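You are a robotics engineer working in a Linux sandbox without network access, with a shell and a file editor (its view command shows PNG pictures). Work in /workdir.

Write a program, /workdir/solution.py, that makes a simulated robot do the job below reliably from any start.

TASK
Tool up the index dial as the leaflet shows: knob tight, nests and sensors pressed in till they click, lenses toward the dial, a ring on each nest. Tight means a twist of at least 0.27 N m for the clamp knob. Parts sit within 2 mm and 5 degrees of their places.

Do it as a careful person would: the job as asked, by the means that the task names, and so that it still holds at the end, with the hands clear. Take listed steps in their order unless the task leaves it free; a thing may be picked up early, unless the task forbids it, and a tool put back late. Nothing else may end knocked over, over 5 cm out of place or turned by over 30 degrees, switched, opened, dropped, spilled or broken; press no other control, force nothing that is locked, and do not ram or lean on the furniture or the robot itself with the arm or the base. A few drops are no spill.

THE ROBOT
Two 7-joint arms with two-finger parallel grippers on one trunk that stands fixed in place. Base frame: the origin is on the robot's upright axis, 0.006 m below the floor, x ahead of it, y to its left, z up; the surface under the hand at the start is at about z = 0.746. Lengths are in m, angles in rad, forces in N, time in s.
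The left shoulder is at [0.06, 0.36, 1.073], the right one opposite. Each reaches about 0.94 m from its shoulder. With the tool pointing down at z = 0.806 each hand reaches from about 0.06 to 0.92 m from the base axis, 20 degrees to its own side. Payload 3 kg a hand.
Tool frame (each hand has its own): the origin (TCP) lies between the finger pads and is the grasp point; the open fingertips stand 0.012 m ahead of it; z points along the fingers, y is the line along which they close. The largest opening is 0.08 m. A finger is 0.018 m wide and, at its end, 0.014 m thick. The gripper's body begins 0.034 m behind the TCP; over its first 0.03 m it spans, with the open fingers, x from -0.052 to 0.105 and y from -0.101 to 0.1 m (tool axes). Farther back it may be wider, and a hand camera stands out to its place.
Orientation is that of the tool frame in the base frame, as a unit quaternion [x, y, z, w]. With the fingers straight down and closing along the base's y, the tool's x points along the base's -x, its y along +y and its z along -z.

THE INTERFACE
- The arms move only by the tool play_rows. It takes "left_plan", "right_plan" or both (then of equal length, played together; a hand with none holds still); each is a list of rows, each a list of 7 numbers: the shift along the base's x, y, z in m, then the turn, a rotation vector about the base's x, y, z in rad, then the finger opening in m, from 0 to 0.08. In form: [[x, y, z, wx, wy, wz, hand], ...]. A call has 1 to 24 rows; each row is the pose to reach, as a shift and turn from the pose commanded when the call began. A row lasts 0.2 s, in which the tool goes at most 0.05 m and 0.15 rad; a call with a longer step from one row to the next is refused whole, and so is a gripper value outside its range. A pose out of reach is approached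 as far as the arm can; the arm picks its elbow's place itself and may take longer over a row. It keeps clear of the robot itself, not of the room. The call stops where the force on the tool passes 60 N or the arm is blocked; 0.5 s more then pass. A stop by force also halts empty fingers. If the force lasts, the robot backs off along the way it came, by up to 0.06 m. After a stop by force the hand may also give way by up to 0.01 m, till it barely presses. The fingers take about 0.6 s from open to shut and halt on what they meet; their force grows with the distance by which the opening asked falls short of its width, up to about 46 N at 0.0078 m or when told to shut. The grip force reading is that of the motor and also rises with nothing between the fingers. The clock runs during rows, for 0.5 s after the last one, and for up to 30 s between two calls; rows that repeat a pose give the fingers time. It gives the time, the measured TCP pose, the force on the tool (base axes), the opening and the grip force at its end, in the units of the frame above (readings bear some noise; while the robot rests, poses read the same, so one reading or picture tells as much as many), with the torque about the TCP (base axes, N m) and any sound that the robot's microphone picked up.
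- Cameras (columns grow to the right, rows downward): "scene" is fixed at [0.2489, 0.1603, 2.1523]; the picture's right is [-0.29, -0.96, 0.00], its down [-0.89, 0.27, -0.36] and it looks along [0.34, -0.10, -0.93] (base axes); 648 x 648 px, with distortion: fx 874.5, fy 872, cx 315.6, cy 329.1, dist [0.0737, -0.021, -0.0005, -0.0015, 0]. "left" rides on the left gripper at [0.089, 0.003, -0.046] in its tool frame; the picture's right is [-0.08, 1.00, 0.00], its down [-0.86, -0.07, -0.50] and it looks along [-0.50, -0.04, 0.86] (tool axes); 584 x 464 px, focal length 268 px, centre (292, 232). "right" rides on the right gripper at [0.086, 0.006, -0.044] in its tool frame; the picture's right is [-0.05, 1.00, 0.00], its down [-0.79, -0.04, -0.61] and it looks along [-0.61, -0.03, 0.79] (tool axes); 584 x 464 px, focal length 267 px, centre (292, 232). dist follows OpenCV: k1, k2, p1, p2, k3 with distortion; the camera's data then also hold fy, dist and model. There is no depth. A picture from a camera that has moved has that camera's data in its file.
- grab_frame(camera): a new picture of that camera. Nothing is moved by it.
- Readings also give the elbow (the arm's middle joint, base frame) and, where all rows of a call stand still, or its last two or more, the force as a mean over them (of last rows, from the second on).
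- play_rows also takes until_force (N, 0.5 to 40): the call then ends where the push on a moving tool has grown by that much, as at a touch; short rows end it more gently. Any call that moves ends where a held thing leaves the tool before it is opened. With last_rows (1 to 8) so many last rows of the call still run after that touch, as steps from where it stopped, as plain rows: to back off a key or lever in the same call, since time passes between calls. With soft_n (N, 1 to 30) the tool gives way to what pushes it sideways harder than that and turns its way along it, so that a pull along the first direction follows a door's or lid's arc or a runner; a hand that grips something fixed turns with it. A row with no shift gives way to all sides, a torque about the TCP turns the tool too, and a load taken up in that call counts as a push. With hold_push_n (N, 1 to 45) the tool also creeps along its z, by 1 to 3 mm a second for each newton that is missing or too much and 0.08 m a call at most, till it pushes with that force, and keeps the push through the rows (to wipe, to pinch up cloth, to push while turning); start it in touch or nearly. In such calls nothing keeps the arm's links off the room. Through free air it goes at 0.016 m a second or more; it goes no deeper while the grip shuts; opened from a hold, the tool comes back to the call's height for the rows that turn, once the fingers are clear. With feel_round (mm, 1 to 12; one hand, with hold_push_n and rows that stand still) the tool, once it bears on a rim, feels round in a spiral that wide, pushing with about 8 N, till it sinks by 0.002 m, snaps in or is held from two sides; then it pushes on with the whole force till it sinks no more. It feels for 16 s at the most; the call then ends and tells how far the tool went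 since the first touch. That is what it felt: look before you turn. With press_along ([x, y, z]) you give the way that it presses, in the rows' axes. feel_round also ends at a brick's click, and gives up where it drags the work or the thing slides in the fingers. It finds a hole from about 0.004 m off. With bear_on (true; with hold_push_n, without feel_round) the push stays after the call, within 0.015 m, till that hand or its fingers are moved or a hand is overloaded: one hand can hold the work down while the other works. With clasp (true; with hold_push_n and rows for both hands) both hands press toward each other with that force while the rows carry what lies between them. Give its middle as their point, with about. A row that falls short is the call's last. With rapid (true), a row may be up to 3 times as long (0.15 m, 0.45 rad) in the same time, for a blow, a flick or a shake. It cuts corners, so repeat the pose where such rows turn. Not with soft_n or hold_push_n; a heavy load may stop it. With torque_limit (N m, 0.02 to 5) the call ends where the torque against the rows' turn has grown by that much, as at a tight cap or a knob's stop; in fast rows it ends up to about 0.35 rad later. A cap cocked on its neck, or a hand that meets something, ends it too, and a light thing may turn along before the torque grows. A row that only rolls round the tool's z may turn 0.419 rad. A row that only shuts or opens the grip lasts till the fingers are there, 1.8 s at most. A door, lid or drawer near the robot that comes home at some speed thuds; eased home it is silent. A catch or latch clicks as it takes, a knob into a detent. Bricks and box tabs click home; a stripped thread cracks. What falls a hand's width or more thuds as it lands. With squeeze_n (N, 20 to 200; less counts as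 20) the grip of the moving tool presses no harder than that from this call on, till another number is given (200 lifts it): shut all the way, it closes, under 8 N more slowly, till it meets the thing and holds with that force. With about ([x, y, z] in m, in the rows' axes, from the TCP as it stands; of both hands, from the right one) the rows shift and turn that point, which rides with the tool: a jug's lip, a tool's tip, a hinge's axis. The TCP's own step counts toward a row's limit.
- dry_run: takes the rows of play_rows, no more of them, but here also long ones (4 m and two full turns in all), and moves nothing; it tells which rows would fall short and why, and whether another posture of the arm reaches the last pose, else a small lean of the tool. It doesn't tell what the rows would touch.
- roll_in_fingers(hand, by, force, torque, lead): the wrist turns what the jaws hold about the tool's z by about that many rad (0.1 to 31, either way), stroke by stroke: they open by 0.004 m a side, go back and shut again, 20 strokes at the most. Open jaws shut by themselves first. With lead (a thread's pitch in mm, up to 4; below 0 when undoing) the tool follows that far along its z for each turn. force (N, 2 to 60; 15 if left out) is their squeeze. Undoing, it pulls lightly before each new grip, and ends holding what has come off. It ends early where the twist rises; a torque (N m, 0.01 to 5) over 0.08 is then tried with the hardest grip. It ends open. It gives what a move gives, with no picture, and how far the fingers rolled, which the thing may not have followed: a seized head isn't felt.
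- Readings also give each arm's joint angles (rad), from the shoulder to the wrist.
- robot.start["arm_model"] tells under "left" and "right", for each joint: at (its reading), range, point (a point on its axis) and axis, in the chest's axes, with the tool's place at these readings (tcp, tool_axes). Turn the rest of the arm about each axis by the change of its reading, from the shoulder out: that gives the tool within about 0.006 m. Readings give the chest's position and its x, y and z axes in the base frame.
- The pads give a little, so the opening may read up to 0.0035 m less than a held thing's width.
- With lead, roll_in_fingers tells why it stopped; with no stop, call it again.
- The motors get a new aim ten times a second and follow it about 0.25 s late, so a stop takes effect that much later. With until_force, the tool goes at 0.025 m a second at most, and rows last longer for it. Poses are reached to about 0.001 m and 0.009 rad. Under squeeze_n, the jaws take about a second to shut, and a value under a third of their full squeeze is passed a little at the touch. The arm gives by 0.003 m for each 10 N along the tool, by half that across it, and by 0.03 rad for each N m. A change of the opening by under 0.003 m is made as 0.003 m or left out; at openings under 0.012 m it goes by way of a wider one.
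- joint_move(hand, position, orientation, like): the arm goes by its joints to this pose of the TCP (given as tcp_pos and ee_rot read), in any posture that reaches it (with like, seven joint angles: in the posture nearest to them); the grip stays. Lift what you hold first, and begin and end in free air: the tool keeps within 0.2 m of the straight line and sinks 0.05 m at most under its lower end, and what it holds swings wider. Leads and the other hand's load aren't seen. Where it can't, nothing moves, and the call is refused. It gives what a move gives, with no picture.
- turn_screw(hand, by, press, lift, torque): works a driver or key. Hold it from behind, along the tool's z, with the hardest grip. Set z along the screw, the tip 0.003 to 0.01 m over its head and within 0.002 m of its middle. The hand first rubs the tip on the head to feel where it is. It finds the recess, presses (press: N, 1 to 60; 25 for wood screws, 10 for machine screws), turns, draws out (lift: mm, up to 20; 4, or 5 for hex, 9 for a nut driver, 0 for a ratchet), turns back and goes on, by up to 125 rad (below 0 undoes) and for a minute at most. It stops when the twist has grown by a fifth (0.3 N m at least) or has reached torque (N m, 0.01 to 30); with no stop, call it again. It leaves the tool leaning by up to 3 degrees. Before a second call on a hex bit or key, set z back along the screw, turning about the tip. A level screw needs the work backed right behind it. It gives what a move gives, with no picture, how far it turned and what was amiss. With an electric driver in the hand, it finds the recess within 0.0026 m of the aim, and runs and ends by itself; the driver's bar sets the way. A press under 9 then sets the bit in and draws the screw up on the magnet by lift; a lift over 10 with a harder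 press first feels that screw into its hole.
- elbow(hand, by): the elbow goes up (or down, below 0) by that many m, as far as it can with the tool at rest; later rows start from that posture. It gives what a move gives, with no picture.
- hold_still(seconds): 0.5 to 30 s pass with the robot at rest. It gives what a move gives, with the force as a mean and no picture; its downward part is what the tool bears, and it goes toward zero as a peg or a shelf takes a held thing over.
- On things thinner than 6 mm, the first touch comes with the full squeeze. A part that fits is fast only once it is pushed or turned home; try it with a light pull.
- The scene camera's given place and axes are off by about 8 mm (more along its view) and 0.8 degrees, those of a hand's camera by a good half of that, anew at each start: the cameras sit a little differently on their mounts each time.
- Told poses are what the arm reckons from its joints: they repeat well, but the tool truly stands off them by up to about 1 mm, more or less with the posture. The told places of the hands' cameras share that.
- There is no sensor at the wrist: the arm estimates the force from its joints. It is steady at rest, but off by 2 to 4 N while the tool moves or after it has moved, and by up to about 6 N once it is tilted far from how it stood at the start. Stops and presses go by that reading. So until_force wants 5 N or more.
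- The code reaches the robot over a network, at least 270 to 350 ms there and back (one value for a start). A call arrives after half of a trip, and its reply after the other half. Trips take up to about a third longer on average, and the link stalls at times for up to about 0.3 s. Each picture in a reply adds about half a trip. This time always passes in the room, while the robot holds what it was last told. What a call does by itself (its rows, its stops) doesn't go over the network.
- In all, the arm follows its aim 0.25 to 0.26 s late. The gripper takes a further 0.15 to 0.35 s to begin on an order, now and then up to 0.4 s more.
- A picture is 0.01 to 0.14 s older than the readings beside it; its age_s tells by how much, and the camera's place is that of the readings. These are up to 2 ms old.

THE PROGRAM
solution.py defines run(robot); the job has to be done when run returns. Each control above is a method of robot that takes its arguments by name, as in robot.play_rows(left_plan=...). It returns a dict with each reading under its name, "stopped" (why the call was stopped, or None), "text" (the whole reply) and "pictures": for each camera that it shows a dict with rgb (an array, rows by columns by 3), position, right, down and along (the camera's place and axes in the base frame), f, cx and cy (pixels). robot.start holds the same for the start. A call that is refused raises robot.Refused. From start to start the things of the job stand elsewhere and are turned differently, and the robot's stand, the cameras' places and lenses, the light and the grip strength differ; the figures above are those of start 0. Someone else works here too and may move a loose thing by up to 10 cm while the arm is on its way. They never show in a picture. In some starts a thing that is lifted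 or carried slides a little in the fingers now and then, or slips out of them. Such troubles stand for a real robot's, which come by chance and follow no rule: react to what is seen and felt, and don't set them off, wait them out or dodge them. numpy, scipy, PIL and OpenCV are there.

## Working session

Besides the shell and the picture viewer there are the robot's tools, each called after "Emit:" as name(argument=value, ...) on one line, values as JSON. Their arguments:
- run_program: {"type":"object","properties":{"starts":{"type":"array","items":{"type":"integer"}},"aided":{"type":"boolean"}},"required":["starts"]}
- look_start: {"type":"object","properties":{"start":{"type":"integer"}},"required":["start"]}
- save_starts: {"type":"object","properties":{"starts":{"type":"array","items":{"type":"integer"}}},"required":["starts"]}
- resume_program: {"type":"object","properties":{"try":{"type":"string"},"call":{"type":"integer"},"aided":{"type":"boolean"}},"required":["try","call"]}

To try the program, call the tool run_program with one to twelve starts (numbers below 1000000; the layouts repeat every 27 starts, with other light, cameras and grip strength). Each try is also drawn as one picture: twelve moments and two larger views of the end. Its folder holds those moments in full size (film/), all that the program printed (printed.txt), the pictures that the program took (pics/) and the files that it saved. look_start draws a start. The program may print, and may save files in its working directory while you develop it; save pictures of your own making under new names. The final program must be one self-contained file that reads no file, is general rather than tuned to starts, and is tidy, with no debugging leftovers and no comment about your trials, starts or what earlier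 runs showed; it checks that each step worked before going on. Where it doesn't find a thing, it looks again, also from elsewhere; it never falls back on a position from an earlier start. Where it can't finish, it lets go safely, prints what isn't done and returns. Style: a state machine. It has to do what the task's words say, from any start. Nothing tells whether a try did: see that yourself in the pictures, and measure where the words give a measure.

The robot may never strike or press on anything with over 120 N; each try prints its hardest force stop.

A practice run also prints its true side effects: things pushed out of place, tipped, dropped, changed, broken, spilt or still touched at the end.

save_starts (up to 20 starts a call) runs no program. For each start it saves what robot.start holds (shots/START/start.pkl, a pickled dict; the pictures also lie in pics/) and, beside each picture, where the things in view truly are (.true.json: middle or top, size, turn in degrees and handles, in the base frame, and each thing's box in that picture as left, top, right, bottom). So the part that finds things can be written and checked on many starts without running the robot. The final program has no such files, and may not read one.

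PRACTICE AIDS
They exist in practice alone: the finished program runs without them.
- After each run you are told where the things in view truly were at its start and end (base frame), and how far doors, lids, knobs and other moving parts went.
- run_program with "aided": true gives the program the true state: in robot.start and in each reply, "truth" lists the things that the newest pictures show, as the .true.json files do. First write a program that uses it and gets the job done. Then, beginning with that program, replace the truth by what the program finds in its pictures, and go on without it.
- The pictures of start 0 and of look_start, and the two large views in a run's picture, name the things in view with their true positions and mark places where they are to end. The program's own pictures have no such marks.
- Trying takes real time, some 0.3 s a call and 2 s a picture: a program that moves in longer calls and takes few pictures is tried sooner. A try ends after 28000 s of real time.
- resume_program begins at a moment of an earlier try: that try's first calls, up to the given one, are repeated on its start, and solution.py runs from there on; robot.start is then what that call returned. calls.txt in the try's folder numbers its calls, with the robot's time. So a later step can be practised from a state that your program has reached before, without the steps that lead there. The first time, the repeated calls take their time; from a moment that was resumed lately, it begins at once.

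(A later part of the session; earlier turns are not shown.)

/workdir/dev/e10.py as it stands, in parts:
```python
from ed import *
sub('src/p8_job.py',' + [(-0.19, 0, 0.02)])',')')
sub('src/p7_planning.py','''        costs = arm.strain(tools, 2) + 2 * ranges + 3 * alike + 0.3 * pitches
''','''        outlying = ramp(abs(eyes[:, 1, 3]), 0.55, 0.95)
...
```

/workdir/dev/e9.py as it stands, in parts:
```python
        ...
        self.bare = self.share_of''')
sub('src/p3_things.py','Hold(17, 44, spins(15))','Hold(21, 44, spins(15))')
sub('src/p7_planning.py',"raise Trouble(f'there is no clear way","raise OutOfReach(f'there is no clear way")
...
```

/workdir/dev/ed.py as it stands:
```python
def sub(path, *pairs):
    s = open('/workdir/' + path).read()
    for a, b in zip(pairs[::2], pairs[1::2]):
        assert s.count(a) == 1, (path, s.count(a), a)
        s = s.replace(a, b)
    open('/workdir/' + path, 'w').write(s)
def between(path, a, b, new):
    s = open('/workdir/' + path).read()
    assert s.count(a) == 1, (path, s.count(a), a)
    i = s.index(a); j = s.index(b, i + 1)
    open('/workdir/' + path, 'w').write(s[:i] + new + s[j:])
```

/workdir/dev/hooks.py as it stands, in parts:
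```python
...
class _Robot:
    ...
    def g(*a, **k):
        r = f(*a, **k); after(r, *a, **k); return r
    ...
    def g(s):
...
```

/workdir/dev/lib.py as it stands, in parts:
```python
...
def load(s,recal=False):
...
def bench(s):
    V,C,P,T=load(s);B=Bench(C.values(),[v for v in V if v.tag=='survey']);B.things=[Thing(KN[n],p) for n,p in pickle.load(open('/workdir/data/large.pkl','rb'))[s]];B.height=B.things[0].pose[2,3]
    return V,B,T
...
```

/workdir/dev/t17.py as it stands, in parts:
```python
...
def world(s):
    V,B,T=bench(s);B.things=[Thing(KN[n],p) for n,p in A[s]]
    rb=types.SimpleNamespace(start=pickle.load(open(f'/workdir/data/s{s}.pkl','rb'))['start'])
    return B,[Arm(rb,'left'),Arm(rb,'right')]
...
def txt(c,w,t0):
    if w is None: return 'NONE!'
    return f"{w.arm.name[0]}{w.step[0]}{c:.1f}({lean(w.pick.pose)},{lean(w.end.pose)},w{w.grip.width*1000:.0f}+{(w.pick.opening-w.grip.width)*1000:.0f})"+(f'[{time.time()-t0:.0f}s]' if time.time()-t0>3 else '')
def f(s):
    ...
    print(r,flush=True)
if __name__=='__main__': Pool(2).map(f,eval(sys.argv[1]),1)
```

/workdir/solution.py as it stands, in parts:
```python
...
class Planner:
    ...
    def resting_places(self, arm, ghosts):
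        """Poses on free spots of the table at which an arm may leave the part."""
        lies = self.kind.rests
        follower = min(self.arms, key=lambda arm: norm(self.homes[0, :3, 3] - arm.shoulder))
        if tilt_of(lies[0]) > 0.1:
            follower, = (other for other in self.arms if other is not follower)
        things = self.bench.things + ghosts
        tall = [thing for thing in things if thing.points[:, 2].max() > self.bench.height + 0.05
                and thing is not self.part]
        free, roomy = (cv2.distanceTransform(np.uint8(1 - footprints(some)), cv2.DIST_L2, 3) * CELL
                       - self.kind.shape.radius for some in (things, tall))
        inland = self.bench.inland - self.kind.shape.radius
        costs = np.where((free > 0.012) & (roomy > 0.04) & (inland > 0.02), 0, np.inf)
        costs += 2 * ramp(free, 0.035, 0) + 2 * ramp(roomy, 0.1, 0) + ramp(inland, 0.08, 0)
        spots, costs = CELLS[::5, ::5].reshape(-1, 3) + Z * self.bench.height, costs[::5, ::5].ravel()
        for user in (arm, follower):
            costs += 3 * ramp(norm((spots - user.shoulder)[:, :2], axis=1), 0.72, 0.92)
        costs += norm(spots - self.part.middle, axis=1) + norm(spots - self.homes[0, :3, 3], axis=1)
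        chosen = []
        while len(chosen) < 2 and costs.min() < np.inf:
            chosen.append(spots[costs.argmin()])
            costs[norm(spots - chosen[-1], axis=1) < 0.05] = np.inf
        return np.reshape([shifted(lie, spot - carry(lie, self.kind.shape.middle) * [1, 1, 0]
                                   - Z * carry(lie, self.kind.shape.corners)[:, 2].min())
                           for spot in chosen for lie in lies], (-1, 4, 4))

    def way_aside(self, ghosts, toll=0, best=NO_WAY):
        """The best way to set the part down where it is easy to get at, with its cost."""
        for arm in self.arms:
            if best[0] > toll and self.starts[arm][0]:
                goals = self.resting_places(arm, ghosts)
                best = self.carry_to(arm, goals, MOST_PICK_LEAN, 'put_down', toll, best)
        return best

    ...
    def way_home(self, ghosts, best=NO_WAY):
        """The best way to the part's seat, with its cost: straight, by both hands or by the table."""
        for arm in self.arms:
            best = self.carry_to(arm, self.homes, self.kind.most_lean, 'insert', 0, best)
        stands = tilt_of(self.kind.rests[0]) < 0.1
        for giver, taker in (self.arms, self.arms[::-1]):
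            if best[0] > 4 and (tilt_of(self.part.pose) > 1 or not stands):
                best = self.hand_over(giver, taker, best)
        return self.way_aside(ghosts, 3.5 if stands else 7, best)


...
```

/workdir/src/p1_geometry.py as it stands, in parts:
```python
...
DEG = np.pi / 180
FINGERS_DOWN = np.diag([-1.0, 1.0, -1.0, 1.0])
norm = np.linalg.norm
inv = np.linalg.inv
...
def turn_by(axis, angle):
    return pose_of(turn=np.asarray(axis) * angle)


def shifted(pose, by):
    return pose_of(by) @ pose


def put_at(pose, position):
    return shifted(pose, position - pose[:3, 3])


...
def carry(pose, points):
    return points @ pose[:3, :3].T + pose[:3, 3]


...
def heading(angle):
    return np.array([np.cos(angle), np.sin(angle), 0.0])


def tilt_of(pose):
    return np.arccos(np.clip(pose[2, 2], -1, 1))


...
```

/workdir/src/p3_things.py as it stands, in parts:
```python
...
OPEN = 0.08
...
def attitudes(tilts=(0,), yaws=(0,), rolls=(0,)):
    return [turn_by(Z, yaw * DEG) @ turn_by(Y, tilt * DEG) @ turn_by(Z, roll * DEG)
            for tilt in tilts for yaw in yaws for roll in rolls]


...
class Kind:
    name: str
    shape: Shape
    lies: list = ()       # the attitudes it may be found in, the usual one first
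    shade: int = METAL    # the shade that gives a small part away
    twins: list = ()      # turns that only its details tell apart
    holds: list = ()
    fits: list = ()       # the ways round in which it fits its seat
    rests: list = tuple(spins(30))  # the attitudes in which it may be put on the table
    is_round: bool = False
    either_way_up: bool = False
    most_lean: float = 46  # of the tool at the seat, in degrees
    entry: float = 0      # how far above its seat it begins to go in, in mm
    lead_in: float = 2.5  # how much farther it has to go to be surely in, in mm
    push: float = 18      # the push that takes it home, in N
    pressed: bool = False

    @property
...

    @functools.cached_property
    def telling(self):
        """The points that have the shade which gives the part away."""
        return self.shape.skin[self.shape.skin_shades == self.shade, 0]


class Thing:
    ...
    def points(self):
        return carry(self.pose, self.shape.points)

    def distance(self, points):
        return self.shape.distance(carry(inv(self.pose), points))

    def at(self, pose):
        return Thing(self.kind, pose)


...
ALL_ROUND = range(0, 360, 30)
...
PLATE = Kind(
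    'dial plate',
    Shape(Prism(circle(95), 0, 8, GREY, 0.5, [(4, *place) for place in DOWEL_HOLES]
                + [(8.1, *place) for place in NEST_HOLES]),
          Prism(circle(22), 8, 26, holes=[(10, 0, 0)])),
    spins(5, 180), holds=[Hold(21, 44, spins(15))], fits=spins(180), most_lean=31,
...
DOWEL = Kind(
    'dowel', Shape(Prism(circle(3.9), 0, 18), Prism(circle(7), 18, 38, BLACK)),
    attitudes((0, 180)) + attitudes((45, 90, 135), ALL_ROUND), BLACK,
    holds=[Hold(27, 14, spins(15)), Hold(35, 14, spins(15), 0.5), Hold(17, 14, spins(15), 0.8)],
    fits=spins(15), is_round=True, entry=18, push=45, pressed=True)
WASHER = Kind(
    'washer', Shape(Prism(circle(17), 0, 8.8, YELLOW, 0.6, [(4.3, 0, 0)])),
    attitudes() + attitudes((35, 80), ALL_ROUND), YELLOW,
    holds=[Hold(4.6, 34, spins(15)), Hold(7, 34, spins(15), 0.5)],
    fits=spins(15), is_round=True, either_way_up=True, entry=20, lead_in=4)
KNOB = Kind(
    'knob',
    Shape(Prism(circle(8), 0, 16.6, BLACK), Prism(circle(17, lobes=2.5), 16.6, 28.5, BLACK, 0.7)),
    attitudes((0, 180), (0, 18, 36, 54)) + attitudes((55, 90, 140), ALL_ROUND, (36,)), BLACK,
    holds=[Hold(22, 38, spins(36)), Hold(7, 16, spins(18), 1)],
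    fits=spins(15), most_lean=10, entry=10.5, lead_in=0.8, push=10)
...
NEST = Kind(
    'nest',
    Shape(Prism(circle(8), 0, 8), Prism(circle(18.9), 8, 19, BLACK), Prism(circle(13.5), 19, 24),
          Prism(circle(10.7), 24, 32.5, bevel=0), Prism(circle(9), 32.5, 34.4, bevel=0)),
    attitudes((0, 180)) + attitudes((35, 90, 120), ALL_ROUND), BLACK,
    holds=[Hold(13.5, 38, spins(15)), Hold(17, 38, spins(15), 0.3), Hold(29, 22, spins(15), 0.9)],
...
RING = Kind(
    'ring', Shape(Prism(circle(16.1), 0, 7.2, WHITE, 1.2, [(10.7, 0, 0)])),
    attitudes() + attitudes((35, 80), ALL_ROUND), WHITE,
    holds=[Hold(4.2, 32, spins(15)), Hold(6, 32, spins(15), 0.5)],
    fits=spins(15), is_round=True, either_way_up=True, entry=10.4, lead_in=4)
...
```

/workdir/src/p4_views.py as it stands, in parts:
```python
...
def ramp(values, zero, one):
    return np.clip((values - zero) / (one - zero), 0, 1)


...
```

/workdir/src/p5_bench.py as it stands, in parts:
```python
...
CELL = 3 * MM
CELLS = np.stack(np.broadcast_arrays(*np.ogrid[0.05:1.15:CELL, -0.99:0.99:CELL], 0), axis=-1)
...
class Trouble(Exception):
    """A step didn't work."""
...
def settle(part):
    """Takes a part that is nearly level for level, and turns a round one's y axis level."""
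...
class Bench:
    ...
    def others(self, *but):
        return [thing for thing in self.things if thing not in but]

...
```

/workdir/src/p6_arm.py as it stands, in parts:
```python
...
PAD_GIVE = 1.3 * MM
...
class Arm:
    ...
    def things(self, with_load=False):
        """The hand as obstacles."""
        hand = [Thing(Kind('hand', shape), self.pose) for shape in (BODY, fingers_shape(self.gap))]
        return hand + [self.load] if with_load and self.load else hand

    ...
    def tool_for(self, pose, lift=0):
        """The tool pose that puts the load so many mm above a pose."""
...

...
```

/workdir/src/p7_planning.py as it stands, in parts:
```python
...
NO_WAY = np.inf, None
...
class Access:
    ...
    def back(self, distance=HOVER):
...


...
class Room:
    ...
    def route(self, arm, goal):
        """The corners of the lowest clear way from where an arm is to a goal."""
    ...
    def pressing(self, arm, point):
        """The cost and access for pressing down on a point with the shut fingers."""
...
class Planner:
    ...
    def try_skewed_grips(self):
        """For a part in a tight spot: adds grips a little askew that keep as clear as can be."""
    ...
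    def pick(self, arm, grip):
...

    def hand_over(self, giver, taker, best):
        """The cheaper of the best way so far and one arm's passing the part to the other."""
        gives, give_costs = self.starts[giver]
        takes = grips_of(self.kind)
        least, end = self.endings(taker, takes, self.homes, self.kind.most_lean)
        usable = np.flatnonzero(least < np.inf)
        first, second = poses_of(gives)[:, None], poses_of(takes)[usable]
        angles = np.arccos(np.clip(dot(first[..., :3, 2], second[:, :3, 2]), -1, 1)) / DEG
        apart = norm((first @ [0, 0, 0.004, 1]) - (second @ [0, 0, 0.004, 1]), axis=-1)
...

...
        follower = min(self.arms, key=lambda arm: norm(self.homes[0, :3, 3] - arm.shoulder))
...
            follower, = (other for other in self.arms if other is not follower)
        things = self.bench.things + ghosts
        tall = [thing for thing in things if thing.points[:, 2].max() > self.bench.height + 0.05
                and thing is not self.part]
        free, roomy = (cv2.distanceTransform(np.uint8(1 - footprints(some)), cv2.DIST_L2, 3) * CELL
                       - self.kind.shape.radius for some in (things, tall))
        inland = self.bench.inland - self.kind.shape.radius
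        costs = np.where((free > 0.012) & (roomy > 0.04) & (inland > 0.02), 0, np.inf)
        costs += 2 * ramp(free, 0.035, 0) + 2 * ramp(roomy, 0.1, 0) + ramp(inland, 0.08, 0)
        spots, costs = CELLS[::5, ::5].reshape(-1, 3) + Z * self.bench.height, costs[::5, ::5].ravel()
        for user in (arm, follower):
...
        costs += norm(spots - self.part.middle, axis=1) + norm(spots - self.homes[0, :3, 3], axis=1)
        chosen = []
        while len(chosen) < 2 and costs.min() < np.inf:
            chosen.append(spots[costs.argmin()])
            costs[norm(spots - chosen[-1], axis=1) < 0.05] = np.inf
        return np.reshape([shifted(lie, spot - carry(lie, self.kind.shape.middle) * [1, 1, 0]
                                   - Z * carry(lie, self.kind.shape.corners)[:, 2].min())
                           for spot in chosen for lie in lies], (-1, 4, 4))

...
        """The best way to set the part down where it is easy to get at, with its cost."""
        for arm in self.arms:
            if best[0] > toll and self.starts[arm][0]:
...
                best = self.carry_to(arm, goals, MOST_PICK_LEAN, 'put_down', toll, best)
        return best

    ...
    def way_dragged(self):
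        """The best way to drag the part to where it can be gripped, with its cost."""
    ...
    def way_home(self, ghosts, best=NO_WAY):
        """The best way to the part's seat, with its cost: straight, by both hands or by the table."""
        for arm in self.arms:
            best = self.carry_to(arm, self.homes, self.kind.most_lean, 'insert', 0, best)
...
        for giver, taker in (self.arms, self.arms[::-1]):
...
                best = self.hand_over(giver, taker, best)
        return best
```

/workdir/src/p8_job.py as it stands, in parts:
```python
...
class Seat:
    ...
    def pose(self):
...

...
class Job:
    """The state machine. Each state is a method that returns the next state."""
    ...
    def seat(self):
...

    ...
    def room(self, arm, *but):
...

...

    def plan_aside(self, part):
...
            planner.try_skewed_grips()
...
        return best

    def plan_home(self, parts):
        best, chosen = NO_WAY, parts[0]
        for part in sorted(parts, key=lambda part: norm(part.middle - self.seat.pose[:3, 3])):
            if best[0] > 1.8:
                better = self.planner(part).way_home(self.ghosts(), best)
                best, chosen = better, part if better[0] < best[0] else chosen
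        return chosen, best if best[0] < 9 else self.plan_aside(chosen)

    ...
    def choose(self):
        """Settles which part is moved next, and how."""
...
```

```bash
cd /workdir/dev && cat > e11.py <<'E'
from ed import *
between('src/p7_planning.py','    def resting_places(','        things = self.bench.things + ghosts','''    def resting_places(self, arm, ghosts, lies):
        """Poses in these attitudes, on free spots of the table, at which an arm may leave the part."""
        follower = min(self.arms, key=lambda arm: norm(self.homes[0, :3, 3] - arm.shoulder))
        if not self.kind.stands:
            follower, = (other for other in self.arms if other is not follower)
''')
sub('src/p7_planning.py',
'costs += 3 * ramp(norm((spots - user.shoulder)[:, :2], axis=1), 0.72, 0.92)',
'costs += 40 * ramp(norm((spots - user.shoulder)[:, :2], axis=1), 0.66, 1.06) ** 2',
'''    def way_aside(self, ghosts, toll=0, best=NO_WAY):''','''    def way_aside(self, ghosts, toll=0, best=NO_WAY, lies=None):''',
'goals = self.resting_places(arm, ghosts)','goals = self.resting_places(arm, ghosts, lies or self.kind.rests)',
'''        stands = tilt_of(self.kind.rests[0]) < 0.1
        for giver, taker in (self.arms, self.arms[::-1]):
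            if best[0] > 4 and (tilt_of(self.part.pose) > 1 or not stands):
                best = self.hand_over(giver, taker, best)
        return self.way_aside(ghosts, 3.5 if stands else 7, best)
''','''        best = self.way_aside(ghosts, 3.5 if self.kind.stands else 7, best)
        good_enough = 8 if self.kind.stands and tilt_of(self.part.pose) < 1 else 4
        for giver, taker in (self.arms, self.arms[::-1]):
            if best[0] > good_enough:
                best = self.hand_over(giver, taker, best)
        return best
''')
sub('src/p3_things.py','''    @functools.cached_property
    def telling(self):''','''    @property
    def stands(self):
        """Whether it can be put on the table the same way up as in its seat."""
        return tilt_of(self.rests[0]) < 0.1

    @functools.cached_property
    def telling(self):''')
between('src/p8_job.py','    def plan_aside(','    def plan_home','''    def plan_aside(self, part):
        """Plans to put a part on the table: if need be with a skewed grip, or any way up."""
        planner, ghosts = self.planner(part), self.ghosts()
        best = planner.way_aside(ghosts)
        holder = next((arm for arm in self.arms if arm.load), None)
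        if best[0] > 2.5 and not holder:
            planner.try_skewed_grips()
            return planner.way_aside(ghosts)
        if best[0] > 9 and holder:
            hanging = FINGERS_DOWN @ put_at(holder.load_pose, 0)
            lies = [turn @ hanging for turn in attitudes((0, -25, 25, -50, 50), ALL_ROUND)]
            return planner.way_aside(ghosts, lies=lies)
        return best

''')
E
python e11.py && cat ../src/p1_geometry.py && cat > t47.py <<'E'
"""ideal-execution run of the planning chain, with parts scattered at random"""
from t17 import *
def scatter(J,t,rng,drop):
    B=J.bench;O=B.others(t)
    for _ in range(200):
        if drop:
            tilts={DOWEL:[90,180,100],NEST:[35,180,90,120,0],KNOB:[180,55,0],RING:[0],WASHER:[0],PLATE:[0]}.get(t.kind)
            lie=turn_by(Z,rng.uniform(0,7))@(turn_by(Y,rng.choice(tilts)*DEG) if tilts else t.kind.rests[rng.integers(48)])
            u=rng.uniform();m=t.middle*u+(1-u)*J.seat.pose[:3,3]+rng.normal(size=3)*.04
        else: lie=put_at(t.pose,0);m=t.middle+heading(rng.uniform(0,7))*rng.uniform(.04,.1)
        q=t.at(shifted(lie,m-carry(lie,t.shape.middle)));q.pose[2,3]+=B.height-q.points[:,2].min()
        if B.inland[tuple(((m-CELLS[0,0])[:2]/CELL).astype(int))]>.02 and min(o.distance(q.points).min() for o in O)>(.002 if drop else .006):
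            t.pose=q.pose;settle(t);return True
def f(a):
    s,seed=a;rng=np.random.default_rng([s,seed]);B,arms=world(s);rb=arms[0].robot;rb.Refused=KeyError;J=Job(rb);J.bench=B;J.indexer.part=B.things[0];r='';T0=time.time()
    for a in J.arms: a.pose=a.aim=a.parking
    def go(a,g,direct=False):
        if not direct and norm(a.aim-g)>1e-3: J.room(a).route(a,g)
        a.pose=a.aim=g
        if a.load: a.load.pose=g@a.load_pose
    def park(a): go(a,a.parking)
    def grip(a,g): a.load=J.part;a.load_pose=inv(a.pose)@J.part.pose;a.gap=g.width-PAD_GIVE
    line='';hit=False
    while J.seat:
        t0=time.time()
        try:
            n=J.choose().__name__;w=J.way;t=J.part
            if n=='finish' or J.plans>9: raise Trouble('loop')
            if n=='study': J.studied.append(t);continue
            if seed and not hit and n=='pick' and t.kind is not PLATE and rng.uniform()<(.2 if t.kind is RING else .5):
                hit=True;d=rng.uniform()<.6
                if scatter(J,t,rng,d): line+=f" {'DROP' if d else 'MOVE'}{(carry(inv(B.things[0].pose),t.middle)[:2]*1000).round()}t{tilt_of(t.pose)/DEG:.0f}";continue
            if n=='drag':
                c,w=J.planner(t).way_dragged()
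                if not w: raise Trouble('no drag')
                line+=' drag';park(J.other[w.arm]);w.arm.gap=OPEN;go(w.arm,w.pick.back(.012));t.pose=w.goal;go(w.arm,w.arm.parking,True);continue
            a=w.arm;line+=f' {t.kind.name[:2]}:{a.name[0]}-{w.step[:4]}'+(f'[{time.time()-t0:.0f}s]' if time.time()-t0>15 else '');park(J.other[a])
            if n=='pick': a.gap=w.pick.opening;go(a,w.pick.back());go(a,w.pick.pose,True);grip(a,w.grip);go(a,w.pick.back(),True)
            if w.step=='put_down': go(a,w.end.back(.025));a.load=None;t.pose=w.goal;a.gap=w.end.opening;go(a,w.end.back(.063),True)
            if w.step=='hand_over':
                b=J.other[a];go(a,w.end.pose);b.gap=w.take.opening;go(b,w.take.back());go(b,w.take.pose,True);grip(b,w.next_grip);a.load=None;a.gap=w.end.opening;go(a,w.end.back(),True)
            if w.step=='insert':
                go(a,a.tool_for(w.goal,t.kind.entry+12));out=a.tool_for(w.goal,t.kind.entry+44);a.load=None;a.gap=w.end.opening;t.pose=w.goal;go(a,out,True)
                if t.kind.pressed and all(J.room(b,t).pressing(b,carry(J.seat.pose,Z*t.shape.corners[:,2].max()))[1] is None for b in J.arms): line+=' NOPRESS!'
            else: continue
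        except Trouble as e:
            line+=f' FAIL({t.kind.name}: {e})';pickle.dump(([(q.kind.name,q.pose) for q in B.things],B.things.index(t),[B.things.index(q.part) if q.part else None for q in J.seats],[(a.pose,a.gap,a.load_pose if a.load else None) for a in J.arms]),open(f'/workdir/data/f{s}_{seed}_{J.seats.index(J.seat)}.pkl','wb'));line+=f'#{J.seats.index(J.seat)}'
            for a in J.arms: a.load=None;a.pose=a.aim=a.parking
            if t.kind is not J.seat.kind: t.pose=J.planner(t).resting_places(J.arms[0],J.ghosts(),t.kind.rests)[0];J.plans=0;continue
            t.pose=J.seat.pose
        J.seat.part=t;J.part=None;J.plans=0
        if 'FAIL' in line or 'NOPR' in line or line.count(':')>3 or 'drag' in line or 's]' in line: r+=' |'+line
        line='';hit=False
    print(s,seed,f'{time.time()-T0:.0f}s',r,flush=True)
if __name__=='__main__': Pool(2).map(f,eval(sys.argv[1]),1)
E
time python t47.py "[(66,0),(73,0),(73,1),(66,1)]"
```

```text
import collections
import contextlib
import copy
import functools
import itertools
from dataclasses import dataclass

import cv2
import numpy as np
from scipy.optimize import least_squares
from scipy.spatial.transform import Rotation

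# ---------------------------------------------------------------------------
# Poses: 4 x 4 matrices, in metres
# ---------------------------------------------------------------------------

X, Y, Z = np.eye(3)
MM = 0.001
DEG = np.pi / 180
FINGERS_DOWN = np.diag([-1.0, 1.0, -1.0, 1.0])
norm = np.linalg.norm
inv = np.linalg.inv


def pose_of(position=(0, 0, 0), turn=(0, 0, 0)):
    """The pose at a position, turned by a rotation vector."""
    pose = np.eye(4)
    pose[:3, :3] = cv2.Rodrigues(np.array(turn, float))[0]
    pose[:3, 3] = position
    return pose


def frame_of(position, x_axis, y_axis):
    pose = pose_of(position)
    pose[:3, :3] = np.c_[x_axis, y_axis, np.cross(x_axis, y_axis)]
    return pose


def turn_by(axis, angle):
    return pose_of(turn=np.asarray(axis) * angle)


def shifted(pose, by):
    return pose_of(by) @ pose


def put_at(pose, position):
    return shifted(pose, position - pose[:3, 3])


def moved(pose, shift, turn):
    """A pose that is shifted, and turned about its own origin."""
    return put_at(pose_of(turn=turn) @ pose, pose[:3, 3] + shift)


def turn_between(first, second):
    """The rotation vector that takes the first pose's axes to the second's."""
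    return Rotation.from_matrix(second[:3, :3] @ first[:3, :3].T).as_rotvec()


def swing(first, second):
    """The shortest rotation vector that takes one unit vector to another."""
    axis = np.cross(first, second)
    angle = np.arctan2(norm(axis), first @ second)
    return unit(axis) * angle if norm(axis) > 1e-9 else X * angle


def carry(pose, points):
    return points @ pose[:3, :3].T + pose[:3, 3]


def unit(vectors):
    return vectors / (norm(vectors, axis=-1, keepdims=True) + 1e-12)


def dot(first, second):
    return (first * second).sum(-1)


def wrap(angle):
    return (angle + np.pi) % (2 * np.pi) - np.pi


def bearing(vector):
    return np.arctan2(vector[1], vector[0])


def heading(angle):
    return np.array([np.cos(angle), np.sin(angle), 0.0])


def tilt_of(pose):
    return np.arccos(np.clip(pose[2, 2], -1, 1))


def eye_pose(position, yaw, pitch):
    """A hand camera that faces along yaw, raised from straight down by pitch."""
    along = heading(yaw) * np.sin(pitch) - Z * np.cos(pitch)
    right = heading(yaw + np.pi / 2)
    return frame_of(position, right, np.cross(along, right))
66 0 53s 
73 0 75s  | ne:r-put_ ne:r-put_ do:l-put_ di:r-inse
73 1 122s  | ne:r-put_[16s] ne:r-inse
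66 1 426s  | DROP[-107.    2.]t35 ne:l-put_[17s] ne:l-put_ di:l-inse | drag drag drag drag drag drag drag drag FAIL(dowel: loop)#2
real	8m27.879s
user	11m21.842s
sys	0m1.162s
```

```bash
cd /workdir && ls src dev data | head -120 && wc src/* && cat dev/build.sh && cat dev/hooks.py
```

```text
data:
all.pkl
c5.pkl
c54.pkl
c55.pkl
c56.pkl
c57.pkl
c58.pkl
c59.pkl
c60.pkl
c61.pkl
c62.pkl
c63.pkl
c64.pkl
c65.pkl
c66.pkl
c67.pkl
c68.pkl
c69.pkl
c70.pkl
c71.pkl
c72.pkl
c73.pkl
c74.pkl
c75.pkl
c76.pkl
c77.pkl
c78.pkl
c79.pkl
c80.pkl
comp.pkl
f66_1_2.pkl
large.pkl
s54.pkl
s55.pkl
s56.pkl
s57.pkl
s58.pkl
s59.pkl
s60.pkl
s61.pkl
s62.pkl
s63.pkl
s64.pkl
s65.pkl
s66.pkl
s67.pkl
s68.pkl
s69.pkl
s70.pkl
s71.pkl
s72.pkl
s73.pkl
s74.pkl
s75.pkl
s76.pkl
s77.pkl
s78.pkl
s79.pkl
s80.pkl
sol_016.py
sol_017.py
sol_018.py
sol_019.py

dev:
base0.py
base1.py
build.sh
cal0.py
cal5.pkl
collect.py
e1.py
e10.py
e11.py
e2.py
e3.py
e4.py
e5
e5.py
e6.py
e7.py
e8.py
e9.py
ed.py
endv.py
exp
geo.py
hooks.py
lg.sh
lib.py
meas.py
mont.py
show.py
t1.py
t10.py
t11.py
t12.py
t13.py
t14.py
t15.py
t16.py
t17.py
t18.py
t19.py
t2.py
t20.py
t21.py
t22.py
t23.py
t24.py
t25.py
t26.py
t27.py
t28.py
t29.py
t3.py
t30.py
t31.py
t32.py
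   100    311   2575 src/p1_geometry.py
   122    807   6386 src/p2_shapes.py
   200   1138   8963 src/p3_things.py
   259   1570  13061 src/p4_views.py
   321   1947  16787 src/p5_bench.py
   253   1420  12480 src/p6_arm.py
   489   3015  25176 src/p7_planning.py
   568   2869  26541 src/p8_job.py
  2312  13077 111969 total
#!/bin/sh
# build.sh [dev]  -> solution.py (with practice hooks if 'dev')
cd /workdir; cat src/p*.py > solution.py
[ "$1" = dev ] && cat dev/hooks.py >> solution.py
python -c "import ast;ast.parse(open('/workdir/solution.py').read())" && wc -l solution.py


# ======== practice hooks (not part of the solution) ========
import pickle, time, traceback, sys
np.set_printoptions(precision=1, suppress=True, linewidth=200)
cv2.setNumThreads(1)
_LOG = open('log.txt', 'w'); _S = dict(t=0, n=0, truth=[], job=None, pics=0); _SNAP = []; _VIEWS = []
def L(*a): print(f"[{_S['n']} {_S['t']:.0f}s]", *a, file=_LOG, flush=True)
class _Robot:
    def __init__(s, r): s.r = r; s.start = r.start; s.Refused = r.Refused
    def __getattr__(s, name):
        def call(**k):
            _S['n'] += 1
            o = getattr(s.r, name)(**k); _S['t'] = o.get('t', _S['t'])
            if name == 'elbow': L('   elbow', k['hand'], _S.get('q' + k['hand']), np.array(o[k['hand'] + '_joint angles']))
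            for n in ('left', 'right'):
                if n + '_joint angles' in o: _S['q' + n] = np.array(o[n + '_joint angles'])
                if n + '_plan' in k and sys._getframe(2).f_code.co_name == 'push_down': _S.setdefault('push', []).append('%.1f(%.0f,%.0f,%.0f)' % ((o[n + '_tcp_pos'][2] * 1000) % 100, *o[n + '_wrist_force']))
            if name == 'elbow': pass
            elif name == 'grab_frame': _S['truth'] = o.get('truth') or []
            else:
                extra = [l for l in o['text'].split('\n') if not l.startswith(('t:', 'left_', 'right_', 'chest', 'left joints', 'right joints', 'stops so far')) and 'as was asked' not in l and l.strip()]
                if extra: L('   >>', name, ' | '.join(extra)[:400])
            return o
        return call
def _err(t):
    names = {'dial plate': 'dial plate', 'dowel': 'pull dowel', 'washer': 'thick washer', 'ring': 'sample ring', 'sensor': 'ring sensor', 'knob': 'clamp knob', 'nest': 'ring nest'}
    c = [a for a in _S['truth'] if a['name'] == names.get(t.kind.name) and norm(t.middle - a['centre']) < .02]
    return f"est-true {(t.middle - c[0]['centre']) * 1000} tilt {tilt_of(t.pose) / DEG:.1f}/{c[0]['tilt']}" if c else ''
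def _wrap(owner, name, after):
    f = getattr(owner, name) if not isinstance(owner, dict) else owner[name]
    @functools.wraps(f)
    def g(*a, **k):
        r = f(*a, **k); after(r, *a, **k); return r
    if isinstance(owner, dict): owner[name] = g
    else: setattr(owner, name, g)
def _lean(p): return round(180 - tilt_of(p) / DEG)
def _state(name):
    f = getattr(Job, name)
    @functools.wraps(f)
    def g(s):
        L('==', name, s.part.kind.name if s.part else '', f'cpu {time.process_time():.0f}')
        if s.bench: _SNAP.append((_S['n'], name, [(t.kind.name, t.pose) for t in s.bench.things], s.bench.things.index(s.part) if s.part in s.bench.things else None, [s.bench.things.index(q.part) if q.part else None for q in s.seats], [(a.pose, a.gap, a.load_pose if a.load else None) for a in s.arms], [list(a.failed) for a in s.arms]))
        try: r = f(s)
        except Exception as e: L('!! TROUBLE', repr(e)); raise
        w = s.way
        if name == 'choose' and w and s.seat and r.__name__ not in ('resume', 'finish', 'drag'):
            L(f"   {s.part.kind.name} at {s.part.middle * 1000} tilt {tilt_of(s.part.pose) / DEG:.0f}: {w.arm.name} {w.step} w{w.grip.width * 1000:.0f} c{w.grip.cost:.1f} tcp {w.grip.pose[:3, 3] * 1000} lean {_lean(w.pick.pose) if w.pick else '-'},{_lean(w.end.pose)} open {w.pick.opening * 1000 if w.pick else 0:.0f} to {w.goal[:3, 3] * 1000}")
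        if name in ('survey', 'search'): L('   stock', len(s.bench.things), 'z', round(s.bench.height, 4))
        return r
    setattr(Job, name, g)
for _n in 'survey search choose study resume pick put_down hand_over look_at_load insert tighten press check inspect recover finish drag line_up'.split():
    if hasattr(Job, _n): _state(_n)
def _arm(tag):
    def after(r, a, *x, **k):
        j = _S['job']; h = ''
        if j.seat and j.indexer.part and j.part and norm((j.seat.pose - a.pose)[:2, 3]) < .04:
            h = f"rel {((a.load.pose if a.load else a.pose) - j.seat.pose)[:3, 3] * 1000}"
        L(f"   {tag} {r if r is not None else ''} {h} lag {(a.pose - a.aim)[:3, 3] * 1000} F {a.force} gap {a.gap * 1000:.1f}", *_S.pop('push', []))
    return after
for _n in 'feel_to feel_round push_down grip screw_on'.split(): _wrap(Arm, _n, _arm(_n))
def _look(v, a):
    v.n = len(_VIEWS); _VIEWS.append((_S['n'], a.name, cv2.imencode('.jpg', v.rgb, [1, 97])[1], v.told, v.focal, v.centre, a.gap, _S['truth']))
_wrap(Arm, 'look', _look)
_fit = fit_pose
def fit_pose(thing, views, *a, **k):
    p = thing.pose; r = _fit(thing, views, *a, **k); fr = sys._getframe(1)
    if fr.f_code.co_name.startswith('<'): fr = fr.f_back
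    who = fr.f_code.co_name
    if who in ('confirm_part', 'base_shift', 'is_seated', 'check') or (who == 'refit_load' and thing is _S['job'].part):
        L(f"   {who} {thing.kind.name} v{[getattr(v, 'n', -1) for v in views]} share {r:.2f} col {colour_match(thing, views, a[0])[0][0]:.2f} moved {(thing.middle - thing.at(p).middle) * 1000} {turn_between(p, thing.pose) / DEG} {_err(thing)}")
    return r
_wrap(Job, 'refit_load', lambda r, s, arm, views: L(f"   load best off plan {np.array(offset(arm.load, arm.pose @ inv((s.way.grip if arm is s.way.arm else s.way.next_grip).pose)))} {_err(arm.load)}"))
def run(robot):
    job = _S['job'] = Job(_Robot(robot))
    try: job.run()
    except Exception: L('!! CRASH', traceback.format_exc()); print(traceback.format_exc()[-600:])
    L('end', f'cpu {time.process_time():.0f}')
    b = job.bench
    pickle.dump(dict(start={k: v for k, v in robot.start.items() if k not in ('left', 'right', 'scene')}, snaps=_SNAP, views=_VIEWS, cams=[vars(a.camera) for a in job.arms], bench=b and (b.height, b.bare, b.inland)), open('dump.pkl', 'wb'))
```

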